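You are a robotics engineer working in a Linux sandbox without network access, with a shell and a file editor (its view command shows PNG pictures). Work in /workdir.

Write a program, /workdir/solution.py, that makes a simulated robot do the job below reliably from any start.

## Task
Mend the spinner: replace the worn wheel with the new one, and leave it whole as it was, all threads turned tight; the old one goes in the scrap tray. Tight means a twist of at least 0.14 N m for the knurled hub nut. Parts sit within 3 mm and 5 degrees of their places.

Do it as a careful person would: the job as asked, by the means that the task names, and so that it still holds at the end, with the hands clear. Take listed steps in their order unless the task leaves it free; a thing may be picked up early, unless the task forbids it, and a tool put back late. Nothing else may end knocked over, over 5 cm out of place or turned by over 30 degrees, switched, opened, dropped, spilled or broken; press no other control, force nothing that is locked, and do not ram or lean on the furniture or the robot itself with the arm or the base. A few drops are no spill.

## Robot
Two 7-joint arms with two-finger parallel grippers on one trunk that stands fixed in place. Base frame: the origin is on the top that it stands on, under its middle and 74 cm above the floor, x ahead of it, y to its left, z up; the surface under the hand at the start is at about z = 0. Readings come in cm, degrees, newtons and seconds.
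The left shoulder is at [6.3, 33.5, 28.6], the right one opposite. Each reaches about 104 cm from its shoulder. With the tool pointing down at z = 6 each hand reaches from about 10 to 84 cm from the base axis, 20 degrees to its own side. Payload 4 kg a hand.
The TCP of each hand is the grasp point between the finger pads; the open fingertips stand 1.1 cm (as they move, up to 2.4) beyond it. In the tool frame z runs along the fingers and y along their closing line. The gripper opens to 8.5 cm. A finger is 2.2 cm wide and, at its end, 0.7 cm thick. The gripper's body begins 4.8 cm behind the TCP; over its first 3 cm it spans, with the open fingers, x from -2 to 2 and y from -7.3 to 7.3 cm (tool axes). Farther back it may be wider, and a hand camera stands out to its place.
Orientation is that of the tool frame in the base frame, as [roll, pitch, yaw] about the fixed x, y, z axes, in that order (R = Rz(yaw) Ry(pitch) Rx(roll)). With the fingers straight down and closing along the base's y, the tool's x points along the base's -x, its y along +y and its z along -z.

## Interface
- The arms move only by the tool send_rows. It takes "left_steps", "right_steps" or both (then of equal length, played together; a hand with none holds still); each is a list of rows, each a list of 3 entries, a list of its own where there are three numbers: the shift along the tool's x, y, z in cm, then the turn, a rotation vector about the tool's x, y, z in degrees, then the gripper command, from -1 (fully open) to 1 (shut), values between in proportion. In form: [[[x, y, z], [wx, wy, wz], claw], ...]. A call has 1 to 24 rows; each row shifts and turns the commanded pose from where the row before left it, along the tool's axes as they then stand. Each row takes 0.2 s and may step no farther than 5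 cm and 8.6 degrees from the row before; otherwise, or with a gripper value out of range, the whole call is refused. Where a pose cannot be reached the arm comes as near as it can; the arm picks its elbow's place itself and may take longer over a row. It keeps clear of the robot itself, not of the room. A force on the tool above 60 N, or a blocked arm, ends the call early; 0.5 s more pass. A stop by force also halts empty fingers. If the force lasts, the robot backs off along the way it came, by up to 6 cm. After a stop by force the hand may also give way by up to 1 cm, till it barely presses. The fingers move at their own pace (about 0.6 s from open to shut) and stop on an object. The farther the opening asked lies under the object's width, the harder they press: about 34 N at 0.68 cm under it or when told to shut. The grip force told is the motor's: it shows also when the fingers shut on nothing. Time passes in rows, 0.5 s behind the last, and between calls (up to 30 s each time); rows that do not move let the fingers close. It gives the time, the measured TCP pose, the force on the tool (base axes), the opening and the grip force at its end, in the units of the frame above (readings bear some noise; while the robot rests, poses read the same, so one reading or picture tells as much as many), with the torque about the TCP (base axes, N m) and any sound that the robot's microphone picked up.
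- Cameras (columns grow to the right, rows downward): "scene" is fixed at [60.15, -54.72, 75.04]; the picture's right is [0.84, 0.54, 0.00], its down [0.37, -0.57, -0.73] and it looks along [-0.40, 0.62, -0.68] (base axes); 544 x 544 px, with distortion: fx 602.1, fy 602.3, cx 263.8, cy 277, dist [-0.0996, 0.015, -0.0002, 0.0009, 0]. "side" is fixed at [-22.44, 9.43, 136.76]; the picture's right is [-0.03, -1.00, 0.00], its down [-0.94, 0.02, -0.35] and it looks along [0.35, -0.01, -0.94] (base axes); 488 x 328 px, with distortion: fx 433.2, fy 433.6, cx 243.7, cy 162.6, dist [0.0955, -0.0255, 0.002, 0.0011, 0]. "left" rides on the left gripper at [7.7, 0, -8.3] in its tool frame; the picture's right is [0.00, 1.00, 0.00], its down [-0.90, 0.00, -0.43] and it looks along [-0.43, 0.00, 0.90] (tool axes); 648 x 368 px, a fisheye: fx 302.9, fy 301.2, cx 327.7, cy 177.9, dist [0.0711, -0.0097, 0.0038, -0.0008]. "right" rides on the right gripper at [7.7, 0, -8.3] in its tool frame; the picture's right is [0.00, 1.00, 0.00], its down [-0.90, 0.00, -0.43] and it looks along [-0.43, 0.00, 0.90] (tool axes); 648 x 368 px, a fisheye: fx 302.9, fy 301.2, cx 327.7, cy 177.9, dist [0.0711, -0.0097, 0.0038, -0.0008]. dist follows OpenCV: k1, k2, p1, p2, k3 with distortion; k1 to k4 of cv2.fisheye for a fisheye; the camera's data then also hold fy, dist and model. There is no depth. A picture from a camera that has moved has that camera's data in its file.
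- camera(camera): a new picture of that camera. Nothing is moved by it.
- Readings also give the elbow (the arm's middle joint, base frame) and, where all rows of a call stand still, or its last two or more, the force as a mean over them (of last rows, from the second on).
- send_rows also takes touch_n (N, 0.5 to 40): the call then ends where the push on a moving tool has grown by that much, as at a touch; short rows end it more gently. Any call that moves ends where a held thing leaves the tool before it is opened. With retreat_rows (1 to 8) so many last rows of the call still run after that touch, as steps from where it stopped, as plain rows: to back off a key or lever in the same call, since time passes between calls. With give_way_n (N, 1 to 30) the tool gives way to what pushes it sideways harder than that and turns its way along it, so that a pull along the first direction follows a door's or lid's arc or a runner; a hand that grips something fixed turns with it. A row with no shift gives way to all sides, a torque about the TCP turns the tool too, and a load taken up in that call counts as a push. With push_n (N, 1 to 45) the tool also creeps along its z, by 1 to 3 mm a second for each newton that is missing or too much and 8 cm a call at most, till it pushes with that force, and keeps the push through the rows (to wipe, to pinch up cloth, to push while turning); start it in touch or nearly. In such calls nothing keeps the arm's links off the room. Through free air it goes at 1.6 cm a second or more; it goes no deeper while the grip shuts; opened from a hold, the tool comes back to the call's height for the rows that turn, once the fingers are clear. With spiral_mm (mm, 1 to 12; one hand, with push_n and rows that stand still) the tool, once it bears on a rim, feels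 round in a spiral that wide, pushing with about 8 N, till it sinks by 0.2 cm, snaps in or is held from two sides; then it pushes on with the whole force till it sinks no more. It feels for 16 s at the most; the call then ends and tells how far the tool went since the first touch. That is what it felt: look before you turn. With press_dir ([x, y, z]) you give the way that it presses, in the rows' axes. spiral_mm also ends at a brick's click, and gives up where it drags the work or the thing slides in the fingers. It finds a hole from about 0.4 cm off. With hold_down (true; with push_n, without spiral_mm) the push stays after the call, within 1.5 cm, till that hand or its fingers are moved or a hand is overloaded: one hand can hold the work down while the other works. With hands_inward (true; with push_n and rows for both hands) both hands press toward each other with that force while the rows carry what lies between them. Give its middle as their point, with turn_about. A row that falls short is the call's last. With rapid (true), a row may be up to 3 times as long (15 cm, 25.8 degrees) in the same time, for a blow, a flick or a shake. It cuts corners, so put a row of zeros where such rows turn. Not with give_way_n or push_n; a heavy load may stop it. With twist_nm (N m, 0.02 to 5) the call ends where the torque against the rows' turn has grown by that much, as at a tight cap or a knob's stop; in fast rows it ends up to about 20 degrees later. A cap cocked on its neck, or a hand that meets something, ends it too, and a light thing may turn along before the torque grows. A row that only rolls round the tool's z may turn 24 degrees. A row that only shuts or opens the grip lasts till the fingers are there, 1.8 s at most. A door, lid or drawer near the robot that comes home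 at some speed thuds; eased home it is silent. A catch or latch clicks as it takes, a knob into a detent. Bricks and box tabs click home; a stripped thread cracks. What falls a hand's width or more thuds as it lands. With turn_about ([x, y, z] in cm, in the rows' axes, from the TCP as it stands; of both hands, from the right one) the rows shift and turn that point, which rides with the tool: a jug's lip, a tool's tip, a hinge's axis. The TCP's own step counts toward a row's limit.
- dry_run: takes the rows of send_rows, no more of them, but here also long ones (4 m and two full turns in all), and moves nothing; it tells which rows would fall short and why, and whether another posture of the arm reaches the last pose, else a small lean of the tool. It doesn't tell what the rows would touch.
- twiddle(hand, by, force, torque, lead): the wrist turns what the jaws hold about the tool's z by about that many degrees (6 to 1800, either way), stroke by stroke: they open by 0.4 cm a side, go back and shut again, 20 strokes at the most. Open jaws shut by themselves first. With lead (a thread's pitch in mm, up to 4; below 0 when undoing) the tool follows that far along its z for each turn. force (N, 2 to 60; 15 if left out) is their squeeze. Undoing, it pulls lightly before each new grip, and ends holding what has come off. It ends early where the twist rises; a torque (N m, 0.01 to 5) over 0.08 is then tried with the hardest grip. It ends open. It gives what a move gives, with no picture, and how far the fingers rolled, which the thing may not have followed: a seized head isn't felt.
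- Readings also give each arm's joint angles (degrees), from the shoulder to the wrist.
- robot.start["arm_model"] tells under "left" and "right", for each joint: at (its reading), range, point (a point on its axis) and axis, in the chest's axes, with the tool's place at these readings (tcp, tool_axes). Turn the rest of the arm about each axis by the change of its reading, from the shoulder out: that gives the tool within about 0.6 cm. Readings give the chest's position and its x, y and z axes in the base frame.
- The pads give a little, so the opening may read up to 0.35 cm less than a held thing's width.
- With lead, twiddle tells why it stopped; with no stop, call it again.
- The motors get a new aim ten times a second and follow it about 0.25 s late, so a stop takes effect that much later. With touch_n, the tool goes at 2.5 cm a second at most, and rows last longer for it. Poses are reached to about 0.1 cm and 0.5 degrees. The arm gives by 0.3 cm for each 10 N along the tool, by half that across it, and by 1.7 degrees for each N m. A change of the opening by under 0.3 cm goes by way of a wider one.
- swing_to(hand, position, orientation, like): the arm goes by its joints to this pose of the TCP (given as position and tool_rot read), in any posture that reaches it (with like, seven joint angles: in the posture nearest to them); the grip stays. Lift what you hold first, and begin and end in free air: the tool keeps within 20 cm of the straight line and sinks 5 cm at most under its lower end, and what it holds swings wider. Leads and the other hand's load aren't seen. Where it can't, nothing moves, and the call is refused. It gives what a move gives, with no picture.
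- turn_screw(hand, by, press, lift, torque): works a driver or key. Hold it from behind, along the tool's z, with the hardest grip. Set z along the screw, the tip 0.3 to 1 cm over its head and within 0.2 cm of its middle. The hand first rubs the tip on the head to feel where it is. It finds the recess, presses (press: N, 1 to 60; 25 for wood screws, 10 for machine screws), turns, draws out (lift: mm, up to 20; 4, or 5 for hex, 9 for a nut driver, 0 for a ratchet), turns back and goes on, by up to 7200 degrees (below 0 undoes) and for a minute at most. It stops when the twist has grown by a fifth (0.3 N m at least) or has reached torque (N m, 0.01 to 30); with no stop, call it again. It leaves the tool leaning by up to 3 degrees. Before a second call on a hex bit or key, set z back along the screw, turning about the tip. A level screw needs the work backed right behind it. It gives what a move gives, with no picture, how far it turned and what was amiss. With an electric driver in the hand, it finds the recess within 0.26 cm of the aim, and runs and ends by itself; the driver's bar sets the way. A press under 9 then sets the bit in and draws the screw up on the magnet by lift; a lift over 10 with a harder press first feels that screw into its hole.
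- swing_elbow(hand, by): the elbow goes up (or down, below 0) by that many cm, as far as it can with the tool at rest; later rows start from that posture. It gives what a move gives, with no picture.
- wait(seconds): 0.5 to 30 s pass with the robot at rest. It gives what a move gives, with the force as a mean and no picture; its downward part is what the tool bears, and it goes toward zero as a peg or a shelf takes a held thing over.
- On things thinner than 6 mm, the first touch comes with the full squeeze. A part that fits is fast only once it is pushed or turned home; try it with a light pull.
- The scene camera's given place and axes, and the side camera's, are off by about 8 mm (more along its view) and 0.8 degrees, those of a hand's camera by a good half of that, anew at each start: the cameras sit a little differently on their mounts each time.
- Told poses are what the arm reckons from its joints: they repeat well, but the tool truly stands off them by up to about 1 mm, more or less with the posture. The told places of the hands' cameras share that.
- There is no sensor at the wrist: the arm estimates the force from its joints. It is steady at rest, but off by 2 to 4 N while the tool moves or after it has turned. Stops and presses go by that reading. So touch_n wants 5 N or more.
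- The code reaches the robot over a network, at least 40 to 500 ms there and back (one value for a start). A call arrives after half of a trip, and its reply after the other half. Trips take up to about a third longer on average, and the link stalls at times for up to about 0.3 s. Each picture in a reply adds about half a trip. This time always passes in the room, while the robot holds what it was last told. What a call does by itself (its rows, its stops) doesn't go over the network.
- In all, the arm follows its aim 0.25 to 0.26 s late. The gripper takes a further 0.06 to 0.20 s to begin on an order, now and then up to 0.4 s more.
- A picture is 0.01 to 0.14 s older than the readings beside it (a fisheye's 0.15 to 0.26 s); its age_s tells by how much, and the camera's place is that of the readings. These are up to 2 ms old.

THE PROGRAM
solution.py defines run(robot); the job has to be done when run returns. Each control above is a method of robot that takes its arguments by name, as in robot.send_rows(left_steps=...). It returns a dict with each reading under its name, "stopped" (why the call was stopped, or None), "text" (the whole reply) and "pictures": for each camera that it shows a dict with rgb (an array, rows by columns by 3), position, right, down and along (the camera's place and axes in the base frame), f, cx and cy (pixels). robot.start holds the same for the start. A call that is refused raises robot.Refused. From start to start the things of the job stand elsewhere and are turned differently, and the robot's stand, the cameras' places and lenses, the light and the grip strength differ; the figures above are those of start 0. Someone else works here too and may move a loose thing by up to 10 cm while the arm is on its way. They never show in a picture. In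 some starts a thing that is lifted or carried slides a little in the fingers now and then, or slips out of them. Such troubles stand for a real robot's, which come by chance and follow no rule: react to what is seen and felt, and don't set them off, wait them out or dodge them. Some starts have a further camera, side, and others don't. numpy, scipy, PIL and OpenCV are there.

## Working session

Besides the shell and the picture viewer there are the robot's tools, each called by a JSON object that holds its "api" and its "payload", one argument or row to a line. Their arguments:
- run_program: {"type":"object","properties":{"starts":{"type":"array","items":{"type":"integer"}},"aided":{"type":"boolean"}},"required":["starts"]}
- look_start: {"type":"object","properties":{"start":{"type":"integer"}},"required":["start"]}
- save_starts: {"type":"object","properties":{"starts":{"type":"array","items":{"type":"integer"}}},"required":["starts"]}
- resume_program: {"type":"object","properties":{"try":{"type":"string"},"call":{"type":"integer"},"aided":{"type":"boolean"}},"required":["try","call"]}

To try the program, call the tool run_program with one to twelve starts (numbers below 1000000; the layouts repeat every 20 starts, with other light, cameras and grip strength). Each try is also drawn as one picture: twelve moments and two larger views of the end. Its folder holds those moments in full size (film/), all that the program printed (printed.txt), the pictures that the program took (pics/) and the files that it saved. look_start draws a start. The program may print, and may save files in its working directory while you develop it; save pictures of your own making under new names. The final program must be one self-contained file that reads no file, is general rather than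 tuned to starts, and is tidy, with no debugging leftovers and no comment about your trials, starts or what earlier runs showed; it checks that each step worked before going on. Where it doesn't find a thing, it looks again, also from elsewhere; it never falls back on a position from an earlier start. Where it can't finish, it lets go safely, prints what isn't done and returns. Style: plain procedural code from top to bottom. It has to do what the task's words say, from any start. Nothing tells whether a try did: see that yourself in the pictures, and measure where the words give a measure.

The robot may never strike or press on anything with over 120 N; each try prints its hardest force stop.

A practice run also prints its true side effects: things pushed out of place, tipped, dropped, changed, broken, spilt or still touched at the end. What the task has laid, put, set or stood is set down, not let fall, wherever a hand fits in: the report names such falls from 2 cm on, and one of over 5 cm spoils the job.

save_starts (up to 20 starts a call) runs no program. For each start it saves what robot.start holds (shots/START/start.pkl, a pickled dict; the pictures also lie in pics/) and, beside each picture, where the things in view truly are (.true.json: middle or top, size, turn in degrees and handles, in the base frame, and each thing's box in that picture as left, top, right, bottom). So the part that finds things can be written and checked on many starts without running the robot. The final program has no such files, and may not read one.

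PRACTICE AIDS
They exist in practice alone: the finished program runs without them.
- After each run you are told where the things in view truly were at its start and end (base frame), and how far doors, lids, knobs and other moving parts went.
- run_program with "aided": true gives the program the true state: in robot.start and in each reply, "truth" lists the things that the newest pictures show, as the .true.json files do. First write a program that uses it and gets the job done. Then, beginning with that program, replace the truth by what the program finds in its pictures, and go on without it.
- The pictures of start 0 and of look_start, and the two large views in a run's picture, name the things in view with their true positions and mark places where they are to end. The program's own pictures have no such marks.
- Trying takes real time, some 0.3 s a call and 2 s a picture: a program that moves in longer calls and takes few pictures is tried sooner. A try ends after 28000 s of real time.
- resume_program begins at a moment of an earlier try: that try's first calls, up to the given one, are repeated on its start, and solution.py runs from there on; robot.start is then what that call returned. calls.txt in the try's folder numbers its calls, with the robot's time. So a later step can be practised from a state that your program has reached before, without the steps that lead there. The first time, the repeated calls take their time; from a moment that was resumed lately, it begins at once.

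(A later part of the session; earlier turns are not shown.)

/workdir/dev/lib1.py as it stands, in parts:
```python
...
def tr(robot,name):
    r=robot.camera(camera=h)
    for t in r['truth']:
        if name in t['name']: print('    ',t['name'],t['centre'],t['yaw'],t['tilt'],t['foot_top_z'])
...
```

```bash
cd /workdir && cat /tmp/t2.py; cat dev/mont.py; ls /tmp/*.py; cat shots/0/pics/*right.true.json 2>/dev/null || ls -R shots/0
```

```text
import sys,pickle,time;sys.path.insert(0,'dev')
from vis0 import *
from scipy import ndimage as ndi
np.set_printoptions(precision=2,suppress=True,linewidth=200)
CELL=.2
GX,GY=np.meshgrid(np.arange(-4,58,CELL),np.arange(-48,52,CELL),indexing='ij')
def flat(v,im,z): return sample(im,project(v,np.dstack([GX,GY,GX*0+z])))
def colours(v):
    s=cv2.GaussianBlur(v.rgb,(0,0),1.0)+5
    top=s[:len(s)//2].reshape(-1,3);top=top[top.min(1)>.6*top.max(1)]
    w=np.median(top/top.mean(1,keepdims=True),0)
    r,g,b=np.moveaxis(s/w,-1,0)
    return dict(red=(r>1.7*g)&(r>1.5*b)&(g<1.6*b),yellow=(g>1.45*b)&(r>.95*g)&(r<1.7*g),green=(g>1.15*r)&(g>1.0*b))
tiles=[]
for s in (1,3,4,5,7,8,9,11,14,16,18,19):
    d=pickle.load(open(f'runs/010_start{s}/over0.pkl','rb'));v=make_view(d['pic'])
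    T={x['name']:x.get('centre') for x in d['truth']}
    C=colours(v);im=flat(v,v.rgb,0).astype(np.uint8);out=[]
    for name,z,col in (('green',.8,(0,255,0)),('yellow',2.5,(255,160,0)),('red',1.6,(255,0,0))):
        m=flat(v,C[name].astype(np.float32),z)>.5;im[m]=col
        lab,n=ndi.label(ndi.binary_closing(m,iterations=2))
        for i in range(1,n+1):
            P=np.c_[GX[lab==i],GY[lab==i]].astype(np.float32)
            if len(P)*CELL**2>(30 if name!='red' else 1e9):
                c,sz,a=cv2.minAreaRect(P);out.append((name,np.array(c)-T['hub cap'][:2],np.sort(sz),int(len(P)*CELL**2)))
    print(s,*[' '.join(map(str,o)) for o in out],sep=' | ')
    soft=cv2.GaussianBlur(np.log(v.rgb+25),(0,0),1.2)
    e=np.sqrt((cv2.Sobel(soft,cv2.CV_32F,1,0)**2+cv2.Sobel(soft,cv2.CV_32F,0,1)**2).mean(-1))/8
    E=flat(v,e+1,0)-1;noise=np.median(E[E>=0]);edge=(E>max(0.014,3.5*noise))|(E<-.1)
    lab,n=ndi.label(edge,np.ones((3,3)));sz=np.bincount(lab.ravel());edge&=sz[lab]*CELL**2>0.8
    free=ndi.distance_transform_edt(~edge)*CELL>1.5
    lab,n=ndi.label(free);free=lab==np.bincount(lab[free]).argmax()
    free=ndi.distance_transform_edt(~free)*CELL<=1.7
    im[edge]=(im[edge]*.5).astype(np.uint8);im[free]=(im[free]*[.6,.6,1]).astype(np.uint8)
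    tiles.append(im[::-1,::-1])
cv2.imwrite('pics/a.png',np.vstack([np.hstack(tiles[i*3:i*3+3]) for i in range(4)])[...,::-1])
import sys,cv2,numpy as np
# usage: out cols scale rot files...
out,cols,sc,rot=sys.argv[1],int(sys.argv[2]),float(sys.argv[3]),int(sys.argv[4])
ims=[]
for f in sys.argv[5:]:
    crop=None
    if ':' in f: f,c=f.split(':'); crop=list(map(int,c.split(',')))
    im=cv2.imread(f)
    if crop: im=im[crop[1]:crop[3],crop[0]:crop[2]]
    if rot: im=im[::-1,::-1]
    im=cv2.resize(im,None,fx=sc,fy=sc,interpolation=cv2.INTER_CUBIC if sc>=1 else cv2.INTER_AREA)
    cv2.putText(im,f.split('/')[-1][:-4],(3,14),0,0.5,(255,0,255),1)
    ims.append(im)
H=max(i.shape[0] for i in ims);W=max(i.shape[1] for i in ims)
ims=[np.pad(i,((0,H-i.shape[0]),(0,W-i.shape[1]),(0,0))) for i in ims]
while len(ims)%cols: ims.append(ims[0]*0)
cv2.imwrite(out,np.vstack([np.hstack(ims[i:i+cols]) for i in range(0,len(ims),cols)]))
/tmp/ov.py
/tmp/t.py
/tmp/t2.py
{"time_s": 0.0, "things": [{"name": "new wheel", "centre": [15.9, 26.0, 1.0], "size": [5.6, 5.6, 2.0], "yaw": 94.0, "tilt": 0, "foot_top_z": [0.0, 2.0], "box": [512, -110, 569, -55]}, {"name": "hub cap", "centre": [17.0, 7.0, 8.0], "size": [3.6, 3.6, 2.2], "yaw": -90.0, "tilt": 0, "foot_top_z": [6.9, 9.1], "box": [416, -146, 464, -104]}, {"name": "worn wheel", "centre": [17.0, 7.0, 5.8], "size": [5.6, 5.6, 2.0], "yaw": -90.0, "tilt": 0, "foot_top_z": [4.8, 6.8], "box": [404, -143, 466, -90]}, {"name": "scrap tray", "top": [22.0, -20.0, 0.4], "size": [13.8, 10.8], "yaw": -90.0}, {"name": "leaflet", "centre": [51.2, -1.1, 13.3], "size": [42.0, 19.3, 26.5], "yaw": -91.0, "tilt": 0, "foot_top_z": [0.0, 26.5], "box": [144, 73, 580, 279]}, {"name": "scrap tray", "centre": [22.0, -20.0, 1.3], "size": [15.0, 12.0, 2.5], "yaw": -90.0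, "tilt": 0, "foot_top_z": [0.0, 2.5], "box": [144, -119, 285, -13]}]}
```

View /workdir/start0/pics/000_scene.png

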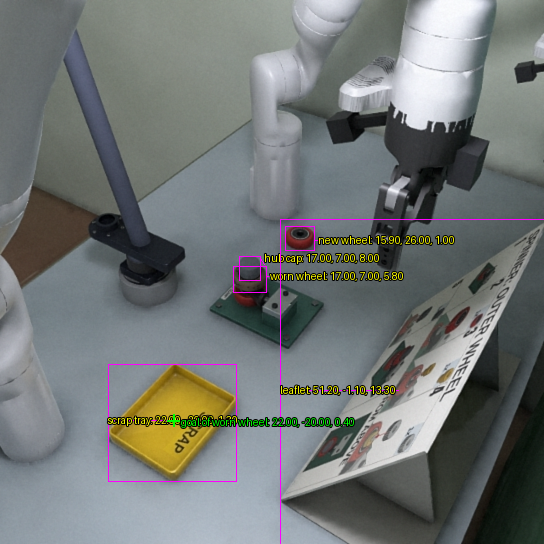

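```bash
cd /workdir && ls runs/002_start0 runs/003_start0 runs/005_start0 runs/005_start0/pics runs/010_start7 runs/010_start7/pics; python dev/mont.py pics/a.png 2 1 0 runs/010_start7/pics/*right.png
```

```text
runs/002_start0:
calls.txt
film
film.png
leaf0.pkl
leaf1.pkl
leaf2.pkl
pics
printed.txt
side1.pkl
solution.py
top0.pkl
top1.pkl
top1s.pkl
top2.pkl
top2s.pkl
top3.pkl
top4.pkl

runs/003_start0:
calls.txt
cap0.pkl
cap1.pkl
cap2.pkl
cap3.pkl
film
film.png
nut0.pkl
nut1.pkl
pics
printed.txt
solution.py

runs/005_start0:
axle0.pkl
axle1.pkl
axle2.pkl
bush0.pkl
bushheld.pkl
calls.txt
film
film.png
nutheld.pkl
park19_-5a.pkl
park19_-5b.pkl
park24_-5a.pkl
park24_-5b.pkl
park32_22a.pkl
park32_22b.pkl
pics
printed.txt
solution.py
worn0.pkl
wornheld.pkl

runs/005_start0/pics:
055_right.json
055_right.png
112_right.json
112_right.png
118_right.json
118_right.png
120_right.json
120_right.png
130_right.json
130_right.png
134_right.json
134_right.png
140_right.json
140_right.png
142_right.json
142_right.png
146_right.json
146_right.png
152_right.json
152_right.png
157_right.json
157_right.png
160_right.json
160_right.png
163_right.json
163_right.png
165_right.json
165_right.png
168_right.json
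168_right.png

runs/010_start7:
calls.txt
cap0.pkl
cap1.pkl
cap2.pkl
cap3.pkl
cap4.pkl
film
film.png
over0.pkl
pics
printed.txt
solution.py

runs/010_start7/pics:
000_left.json
000_left.png
000_right.json
000_right.png
000_scene.json
000_scene.png
000_side.json
000_side.png
005_right.json
005_right.png
008_right.json
008_right.png
010_right.json
010_right.png
012_right.json
012_right.png
015_right.json
015_right.png
017_right.json
017_right.png
```

View /workdir/pics/a.png

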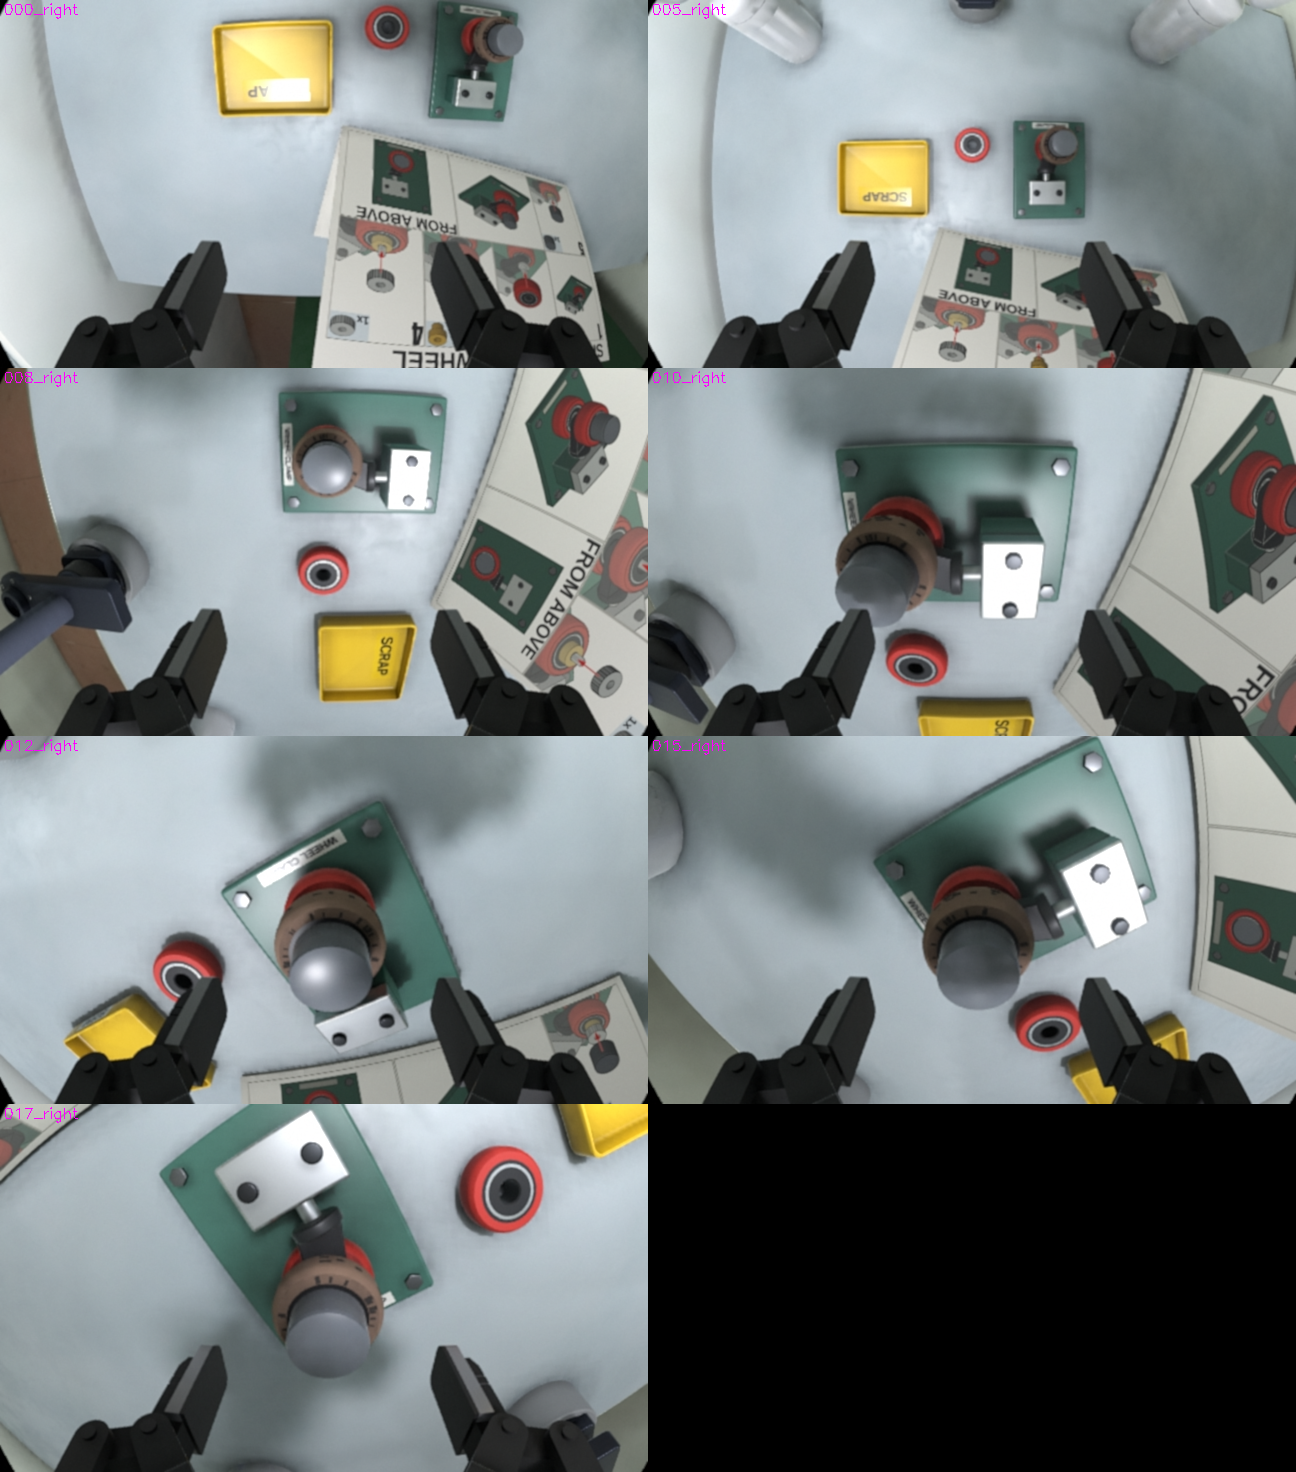

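```bash
cd /workdir && python dev/mont.py pics/a.png 3 0.8 0 runs/005_start0/pics/*right.png; cat runs/005_start0/solution.py | tail -70
```

```text
def snap(robot,c,name):
    r=robot.camera(camera=c)
    pickle.dump(dict(r=r,last={k:v for k,v in S['r'].items() if k!='pictures'}),open(name+'.pkl','wb'))
    return r
def truth(r,name):
    return [t for t in r['truth'] if t['name']==name]
def G(w): return float(np.clip(1-2*w/8.5,-1,1))
def grip(robot,h,g,n=3,tag='grip',**kw): return send(robot,h,[[[0,0,0],[0,0,0],g]]*n,tag,**kw)
def tr(r):
    for t in r['truth']:
        if t['name'] not in('leaflet','scrap tray'): print('    ',t['name'],t['centre'],t['yaw'],t['tilt'],t['foot_top_z'])
Z=[0,0,0]
def settle(robot,h,p,R,g,tol=0.025,n=5):
    for i in range(n):
        p0,R0=pose(h)
        if np.linalg.norm((p-p0)[:2])<tol and abs(p[2]-p0[2])<0.06: break
        move(robot,h,p,R,g,tag='  settle')
def park(robot,h,xy,R,z,w):
    p,_=pose(h)
    move(robot,h,[xy[0],xy[1],p[2]],R,1)
    move(robot,h,[xy[0],xy[1],z+0.6],R,1)
    send(robot,h,[[[0,0,.1],Z,1]]*12,'down',touch_n=5)
    grip(robot,h,G(w),1)
    tr(snap(robot,h,f'park{xy[0]}_{xy[1]}a'))
    move(robot,h,[xy[0],xy[1],7],R,G(w+2))
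    snap(robot,h,f'park{xy[0]}_{xy[1]}b')
    move(robot,h,[xy[0],xy[1],14],R,-1)
def run(robot):
    note(robot.start)
    h='right'; R=down(-90); c=[17,7]
    note(robot.wait(seconds=0.5))
    move(robot,h,[c[0],c[1],10.1],down(-186),G(3.6),step=1)
    settle(robot,h,np.array([c[0],c[1],10.1]),down(-186),G(3.6))
    for i in range(16):
        r=send(robot,h,[[Z,Z,1]]+[[Z,[0,0,-24],1]]*8,'turn')
        z0=r[h+'_position'][2]
        r=send(robot,h,[[[0,0,-0.25],Z,1]],'pull')
        if r[h+'_position'][2]-z0>0.13: break
        send(robot,h,[[[0,0,0.25-0.0667],Z,1],[Z,Z,G(3.6)]]+[[Z,[0,0,24],G(3.6)]]*8,'back')
    print(r['right_elbow'])
    send(robot,h,[[[0,0,-0.5],Z,1]]*4,'lift')
    tr(snap(robot,h,'nutheld'))
    park(robot,h,[24,-5],R,2.5,3.8)
    move(robot,h,[c[0],c[1],14],R,-1)
    move(robot,h,[c[0],c[1],9.45],R,G(3.4),step=2)
    settle(robot,h,np.array([c[0],c[1],9.45]),R,G(3.4))
    tr(snap(robot,h,'bush0'))
    grip(robot,h,1,1)
    send(robot,h,[[[0,0,-0.25],Z,1]],'pull')
    send(robot,h,[[[0,0,-0.5],Z,1]]*8,'lift')
    tr(snap(robot,h,'bushheld'))
    park(robot,h,[19,-5],R,3.65,3.4)
    move(robot,h,[c[0],c[1],14],R,-1)
    move(robot,h,[c[0],c[1],11],R,-1)
    snap(robot,h,'worn0')
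    move(robot,h,[c[0],c[1],7.2],R,G(7),step=2)
    settle(robot,h,np.array([c[0],c[1],7.2]),R,G(7))
    grip(robot,h,1,1)
    send(robot,h,[[[0,0,-0.25],Z,1]],'pull')
    send(robot,h,[[[0,0,-0.5],Z,1]]*10,'lift')
    tr(snap(robot,h,'wornheld'))
    park(robot,h,[32,22],R,2.4,7)
    move(robot,h,[c[0],c[1],14],R,-1)
    snap(robot,h,'axle0')
    move(robot,h,[c[0],c[1],9],R,-1)
    snap(robot,h,'axle1')
    move(robot,h,[c[0],c[1]+4,9],R,-1)
    move(robot,h,[c[0],c[1]+4,7],down(-90,-35),-1)
    snap(robot,h,'axle2')
    move(robot,h,[c[0],c[1]+4,14],R,-1)
```

View /workdir/pics/a.png

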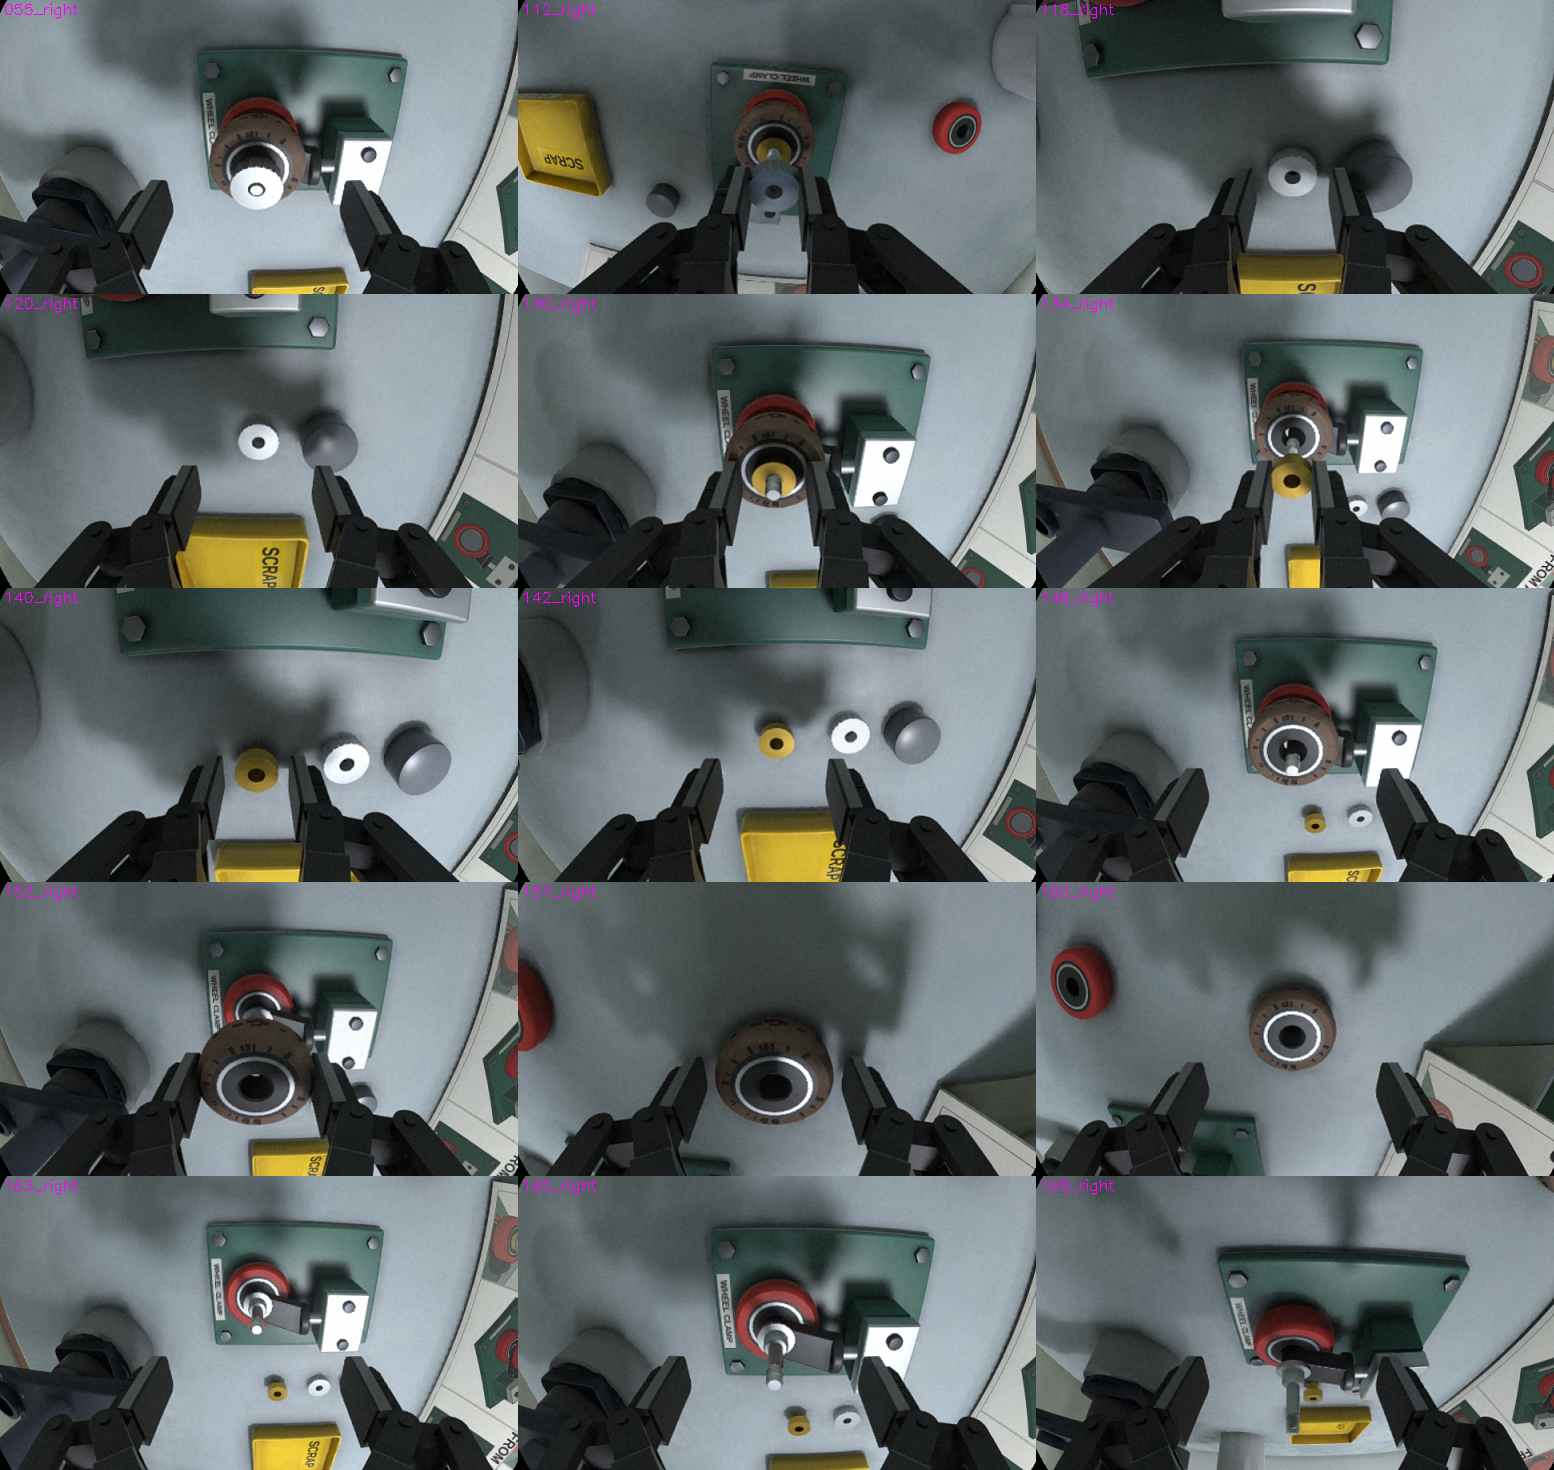

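```bash
mkdir -p /workdir/src && cd /workdir && cat > src/a_head.py <<'EOF'
"""Mend the spinner: swap its worn wheel for the new one.

The right hand takes off the cap, the nut and the bush and stands them on the table, lays the worn wheel in the
scrap tray, and then fits the new wheel, the bush, the nut and the cap.

Lengths are in cm and angles in degrees. A hand pose is [x, y, z, yaw, lean, roll] of the TCP, with the fingers
straight down at lean and roll 0. The place of a part is its middle, in the base frame.
"""
from types import SimpleNamespace

import cv2
import numpy as np
from scipy import ndimage
from scipy.optimize import least_squares
from scipy.spatial.transform import Rotation

UP = np.array([0.0, 0.0, 1.0])
STILL = [0.0, 0.0, 0.0]
FINGERS_DOWN = Rotation.from_euler("y", 180, degrees=True)
CAMERA = np.array([7.7, 0.0, -8.3])     # in the tool frame
CAMERA_LEAN = 25                        # at this lean the hand's camera looks straight down
SHOULDERS = np.array([[6.3, 33.5], [6.3, -33.5]])
TALL = 40                               # the height assumed for anything unknown
STAND = np.array([[0, 0, TALL, 4.5], [4, 0, 14, 4], [6.3, 33.5, TALL, 6], [6.3, -33.5, TALL, 6]])  # x, y, top, radius
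LOOKOUTS = [(30, 0, 49), (22, 14, 45), (30, -14, 45), (34, 20, 49)]    # camera places that overlook the table
TRAVEL_HEIGHT = 14                      # with the TCP this high, a held part clears the spinner
WORK_YAW = -120                         # the middle of the wrist's range
STROKE = 192                            # one turning stroke on the nut
PITCH = 0.125                           # of the axle's thread
AXLE_TOP = 8.7
TIGHT = 0.14                            # N m
PLATE = SimpleNamespace(name="wheel clamp", colour="green", size=(16, 12), top=0.8, floor=0.8)
TRAY = SimpleNamespace(name="scrap tray", colour="yellow", size=(15, 12), top=2.5, floor=0.4)

# seat: the height of a part's middle on the whole spinner.  push: the force that seats it.
# The other heights count from the part's middle.  tips: where the fingertips hold it.
# solids: (radius, bottom, top) of its body.  circles: (radius, height) of its edges.  paint: a circle in its colour.
CAP = SimpleNamespace(
    name="hub cap", width=3.6, height=2.2, seat=8.0, tips=-0.8, push=15, colour="grey", paint=(1.2, 1.1),
    solids=[(1.77, -1.1, 1.08)], circles=[(1.77, 1.08), (1.77, -1.1)])
NUT = SimpleNamespace(
    name="hub nut", width=2.55, height=1.0, seat=8.1, tips=-0.33, push=8, colour="grey", paint=(0.9, 0.5),
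    solids=[(1.3, -0.5, 0.5)], circles=[(0.42, 0.5), (1.3, 0.5), (1.3, -0.5), (0.42, -0.5)])
BUSH = SimpleNamespace(
    name="bush", width=2.1, height=1.8, seat=6.7, tips=0.28, push=8, colour="yellow", paint=(0.7, 0.6),
    solids=[(1.08, 0.1, 0.9), (0.75, -0.9, 0.1)],
    circles=[(0.42, 0.9), (1.08, 0.9), (1.08, 0.1), (0.75, -0.9), (0.42, -0.9)])
NEW_WHEEL = SimpleNamespace(
    name="new wheel", width=5.6, height=2.0, seat=5.8, tips=-0.68, push=8, colour="red", paint=(2.35, 0.8),
    solids=[(2.5, -1.0, 1.0), (2.78, -0.3, 0.3)],
    circles=[(radius, side) for radius in (0.83, 1.55, 1.8, 2.04) for side in (1.0, -1.0)] + [(2.78, -0.3)])
WORN_WHEEL = SimpleNamespace(**{**vars(NEW_WHEEL), "name": "worn wheel", "colour": "brown"})
EOF
cat > src/b_see.py <<'EOF'


# ---------------------------------------------------------------- pictures

def make_view(picture, mount):
    """Prepare a hand camera's picture: its brightness slopes, its colour masks and its corrected place."""
    soft = cv2.GaussianBlur(np.asarray(picture["rgb"], np.float32), (0, 0), 1.0) + 5
    slopes = [cv2.Sobel(np.log(soft + 20), cv2.CV_32F, 1 - k, k) / 8 for k in (0, 1)]
    dull = soft[(soft.min(-1) > 0.6 * soft.max(-1)) & (soft.min(-1) > 40)]
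    white = np.median(dull / dull.mean(-1, keepdims=True), 0) if len(dull) else 1
    r, g, b = np.moveaxis(soft / white, -1, 0)
    masks = {"red": (r > 1.7 * g) & (r > 1.5 * b) & (g < 1.6 * b),
             "yellow": (g > 1.45 * b) & (r > 0.95 * g) & (r < 1.7 * g),
             "brown": (r > 1.15 * g) & (r < 1.9 * g) & (g > b) & (g < 1.6 * b),
             "green": (g > 1.15 * r) & (g > b),
             "grey": (r < 1.2 * g) & (g < 1.2 * b)}
    view = SimpleNamespace(picture=picture, slopes=slopes, masks={k: np.float32(m) for k, m in masks.items()},
                           told=np.array([picture["right"], picture["down"], picture["along"]], float))
    return remount(view, mount)


def remount(view, mount):
    """Correct a view by the shift and turn with which the camera truly sits on the hand."""
    axes = Rotation.from_rotvec(mount[3:], degrees=True).as_matrix() @ view.told
    return SimpleNamespace(**{**vars(view), "eye": view.picture["position"] + mount[:3] @ view.told, "axes": axes})


def look(job):
    return make_view(job.robot.camera(camera="right")["pictures"]["right"], job.mount)


def project(view, points):
    """The pixels at which the fisheye lens shows these points."""
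    lens = view.picture
    x, y, z = np.moveaxis(np.float32(points - view.eye) @ np.float32(view.axes.T), -1, 0)
    radius = np.hypot(x, y) + 1e-6
    angle = np.arctan2(radius, z)
    scale = angle * np.polyval(np.float32([*lens["dist"][::-1], 1]), angle ** 2) / radius
    return np.float32(np.stack([lens["cx"] + lens["f"] * scale * x, lens["cy"] + lens["fy"] * scale * y], -1))


def sample(image, pixels):
    return cv2.remap(image, pixels, None, cv2.INTER_LINEAR)


def unit(vectors):
    return vectors / (np.linalg.norm(vectors, axis=-1, keepdims=True) + 1e-9)


def spokes(axis, count):
    """Unit vectors spread evenly round an axis."""
    first = unit(np.cross(axis, [0.6, 0.5, 0.62]))
    angles = np.linspace(0, 2 * np.pi, count, endpoint=False)[:, None]
    return np.cos(angles) * first + np.sin(angles) * np.cross(axis, first)


def outline(part, eye, axis):
    """Points and tangents of a part's edges that an eye can see, all taken from the part's middle."""
    points, tangents = [], []
    for radius, height in part.circles:
        ring = spokes(axis, int(16 + 16 * radius))
        points.append(radius * ring + height * axis)
        tangents.append(np.cross(axis, ring))
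    points, tangents = np.vstack(points), np.vstack(tangents)
    rays = points[:, None] + unit(eye - points)[:, None] * np.geomspace(0.08, 5, 24)[:, None]
    along, across = rays @ axis, np.linalg.norm(np.cross(rays, axis), axis=-1)
    seen = np.ones(len(points), bool)
    for radius, bottom, top in part.solids:
        seen &= ~((across < radius - 0.01) & (along > bottom + 0.01) & (along < top - 0.01)).any(1)
    return points[seen], tangents[seen]


def likeness(view, part, places, axis):
    """How well the part's edges and colour match the picture at each of these nearby places, from 0 to 1."""
    middle = places.mean(0)
    points, tangents = outline(part, view.eye - middle, axis)
    tx, ty = unit(project(view, middle + points + 0.1 * tangents) - project(view, middle + points)).T[..., None]
    pixels = project(view, places[:, None] + points)
    gx, gy = (sample(slope, pixels) for slope in view.slopes)
    across = np.sqrt(((gx * ty - gy * tx) ** 2).mean(-1))
    along = np.sqrt(((gx * tx + gy * ty) ** 2).mean(-1))
    edges = (np.maximum(across - 1.5 * along, 0) / (across + 0.03)).mean(1)
    paint = part.paint[0] * spokes(axis, 12) + part.paint[1] * axis
    colour = sample(view.masks[part.colour], project(view, places[:, None] + paint)).mean(1)
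    return edges * np.minimum(0.4 + colour, 1)


def fit(view, part, guess, span, depth=0.0, axis=UP):
    """The part's best place and its likeness, within span of the guess sideways and depth along the line of sight."""
    place = np.array(guess, float)
    step = 1.5 * np.linalg.norm(place - view.eye) / view.picture["f"]
    for _ in range(3):
        sideways = step * np.arange(-round(span / step), round(span / step) + 1)
        deep = 5 * step * np.arange(-round(depth / step / 5), round(depth / step / 5) + 1)
        shifts = np.stack(np.meshgrid(sideways, sideways, deep), -1).reshape(-1, 3)
        places = place + shifts @ [[1, 0, 0], [0, 1, 0], unit(view.eye - place)]
        scores = np.concatenate([likeness(view, part, some, axis)
                                 for some in np.array_split(places, len(places) // 4000 + 1)])
        place = places[scores.argmax()]
        span, depth, step = 1.3 * step, min(depth, 6.5 * step), step / 3
    return place, scores.max()


def table_grid(cell, height=0.0):
    x, y = np.meshgrid(np.arange(-8, 56, cell), np.arange(-48, 48, cell), indexing="ij")
    return np.dstack([x, y, np.full_like(x, height)])


def patches(view, mask, height, gap):
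    """The x, y points of each patch of a mask, taken to lie at this height, with gaps closed; largest first."""
    grid = table_grid(0.2, height)
    marked = sample(mask, project(view, grid)) > 0.5
    labels, count = ndimage.label(ndimage.maximum_filter(marked, round(gap / 0.2)))
    return sorted((grid[marked & (labels == k), :2] for k in range(1, count + 1)), key=len, reverse=True)


def find_rectangle(view, thing):
    """The middle and the two side directions of the plate or the tray, or None if the view doesn't show it whole."""
    for points in patches(view, view.masks[thing.colour], thing.top, 2.4)[:3]:
        corners = cv2.boxPoints(cv2.minAreaRect(np.float32(points)))
        sides = np.array(sorted(np.diff(corners[:3], axis=0), key=np.linalg.norm, reverse=True))
        if np.abs(np.linalg.norm(sides, axis=1) - thing.size).max() < 1.8:
            return SimpleNamespace(**vars(thing), middle=corners.mean(0), sides=unit(sides))
    return None


def within(rectangle, points, margin=0.0):
    offsets = np.abs((points[..., :2] - rectangle.middle) @ rectangle.sides.T)
    return (offsets < np.array(rectangle.size) / 2 + margin).all(-1)
EOF
cat > dev/off.py <<'EOF'
# offline helpers
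import glob,json,pickle,sys,time
import numpy as np,cv2
np.set_printoptions(precision=2,suppress=True,linewidth=200)
exec(''.join(open(f).read() for f in sorted(glob.glob('/workdir/src/*.py'))))
def loadpic(png):
    d=json.load(open(png[:-4]+'.json'));d=d.get('camera',d) if isinstance(d.get('camera'),dict) else d
    d['rgb']=cv2.imread(png)[...,::-1].copy()
    if 'f' not in d: d['f']=d['fx']
    return d
def draw(view,part,p,im,axis=UP,col=(255,0,255),sc=1,off=(0,0)):
    for x,y in project(view,p+outline(part,view.eye-p,axis)[0]): cv2.circle(im,(int((x-off[0]+.5)*sc),int((y-off[1]+.5)*sc)),1 if sc>1 else 0,col,-1)
def crop(view,part,p,axis=UP,half=60,sc=2,text='',dots=True):
    c=project(view,np.array(p,float)).round().astype(int)
    im=cv2.getRectSubPix(np.uint8(view.picture['rgb']),(2*half+1,2*half+1),(float(c[0]),float(c[1])))
    im=cv2.resize(im,None,fx=sc,fy=sc,interpolation=cv2.INTER_CUBIC)
    if dots: draw(view,part,p,im,axis,sc=sc,off=c-half)
    cv2.putText(im,text,(2,12),0,.42,(0,255,255),1);return im
def tile(ims,cols,out='/workdir/pics/a.png'):
    ims=list(ims);H=max(i.shape[0] for i in ims);W=max(i.shape[1] for i in ims)
    ims=[np.pad(i,((0,H-i.shape[0]),(0,W-i.shape[1]),(0,0))) for i in ims]
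    while len(ims)%cols: ims.append(ims[0]*0)
    cv2.imwrite(out,np.vstack([np.hstack(ims[i:i+cols]) for i in range(0,len(ims),cols)])[...,::-1])
EOF
cat runs/010_start7/pics/005_right.json; echo
cat > /tmp/t3.py <<'EOF'
exec(open('/workdir/dev/off.py').read())
for s in (1,3,4,5,7,8,9,11,14,16,18,19):
    d=pickle.load(open(f'runs/010_start{s}/over0.pkl','rb'));v=make_view(d['pic'],np.zeros(6))
    T={x['name']:np.array(x.get('centre')) for x in d['truth']}
    t0=time.time()
    pl=find_rectangle(v,PLATE);tr=find_rectangle(v,TRAY)
    print(s,pl and pl.middle-T['hub cap'][:2],tr and tr.middle-T['hub cap'][:2],end=' ')
    if pl:
        p,sc=fit(v,CAP,[*pl.middle,CAP.seat],7);print('cap',p-T['hub cap'],round(sc,2),end=' ')
    out=[]
    for P in patches(v,v.masks['red'],1.6,1.0)[:6]:
        p,sc=fit(v,NEW_WHEEL,[*P.mean(0),1],2.5);out.append('%.2f%s'%(sc,'*' if np.linalg.norm(p-T['new wheel'])<2.5 else ''))
    print(out,round(time.time()-t0,1))
EOF
python /tmp/t3.py
```

```text
{"position": [32.08, 0.01, 48.99], "right": [-0.0001, 1.0, -0.0017], "down": [1.0, 0.0001, 0.0074], "along": [0.0074, -0.0017, -1.0], "f": 302.9, "cx": 327.7, "cy": 177.9, "fy": 301.2, "dist": [0.0711, -0.0097, 0.0038, -0.0008], "model": "fisheye", "age_s": 0.163}
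1 None [  5.2 -26.4] ['0.64*', '0.25', '0.09', '0.08'] 0.1
3 [ 3.4 -0.2] [  4.53 -26.88] cap [ 0.06 -0.25  0.  ] 0.62 ['0.69*', '0.19', '0.11', '0.08', '0.11', '0.09'] 0.2
4 [ 3.1 -0.6] [  4.4 -26.9] cap [-0.46 -0.62  0.  ] 0.62 ['0.69*', '0.16', '0.13'] 0.2
5 [ 3.76 -0.12] [  5.3 -26.6] cap [ 0.31 -0.19  0.  ] 0.61 ['0.66*', '0.10', '0.14', '0.12', '0.12'] 0.2
7 [ 4.1 -0.1] [  5.4 -27. ] cap [ 0.55 -0.05  0.  ] 0.61 ['0.62*', '0.15', '0.12', '0.06'] 0.2
8 [ 2.9 -0.3] [  4.4 -27.2] cap [-0.4  -0.18  0.  ] 0.5 ['0.27', '0.70*', '0.18', '0.12', '0.10', '0.10'] 0.3
9 [ 2.7 -0.7] [  4.1 -27.5] cap [-0.61 -0.7   0.  ] 0.53 ['0.20', '0.67*', '0.17', '0.12', '0.12', '0.12'] 0.2
11 [3.2 0.5] [  4.8 -26. ] cap [-0.09  0.34  0.  ] 0.53 ['0.64*', '0.20', '0.16', '0.16', '0.17', '0.11'] 0.2
14 [ 3.7  -0.71] [  5.3 -27.2] cap [ 0.39 -0.82  0.  ] 0.56 ['0.65*', '0.11', '0.10', '0.09', '0.10'] 0.2
16 [ 3.1 -0.1] [  4.4 -27. ] cap [-0.45 -0.21  0.  ] 0.64 ['0.56*', '0.28', '0.12', '0.11', '0.11'] 0.2
18 [3.5 0.1] [  4.8 -26.9] cap [0.05 0.15 0.  ] 0.58 ['0.66*', '0.16', '0.15'] 0.2
19 [ 3.  -0.2] [  4.7 -26.7] cap [-0.39 -0.27  0.  ] 0.59 ['0.70*', '0.18', '0.11', '0.09', '0.19'] 0.2
```

```bash
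cd /workdir && cat > /tmp/t3.py <<'EOF'
exec(open('/workdir/dev/off.py').read())
ims=[]
for s in (1,3,4,5,7,8,9,11,14,16,18,19):
    d=pickle.load(open(f'runs/010_start{s}/over0.pkl','rb'));v=make_view(d['pic'],np.zeros(6))
    T={x['name']:np.array(x.get('centre')) for x in d['truth']}
    p=T['hub cap']*[1,1,0]+[5,0,0]
    ims.append(crop(v,CAP,p,half=90,sc=1,text=str(s),dots=False))
    v.picture=dict(v.picture,rgb=np.dstack([v.masks['brown'],v.masks['green'],v.masks['red']])*255)
    ims.append(crop(v,CAP,p,half=90,sc=1,text=str(s),dots=False))
tile(ims,6)
EOF
python /tmp/t3.py
```

```text
(no output)
```

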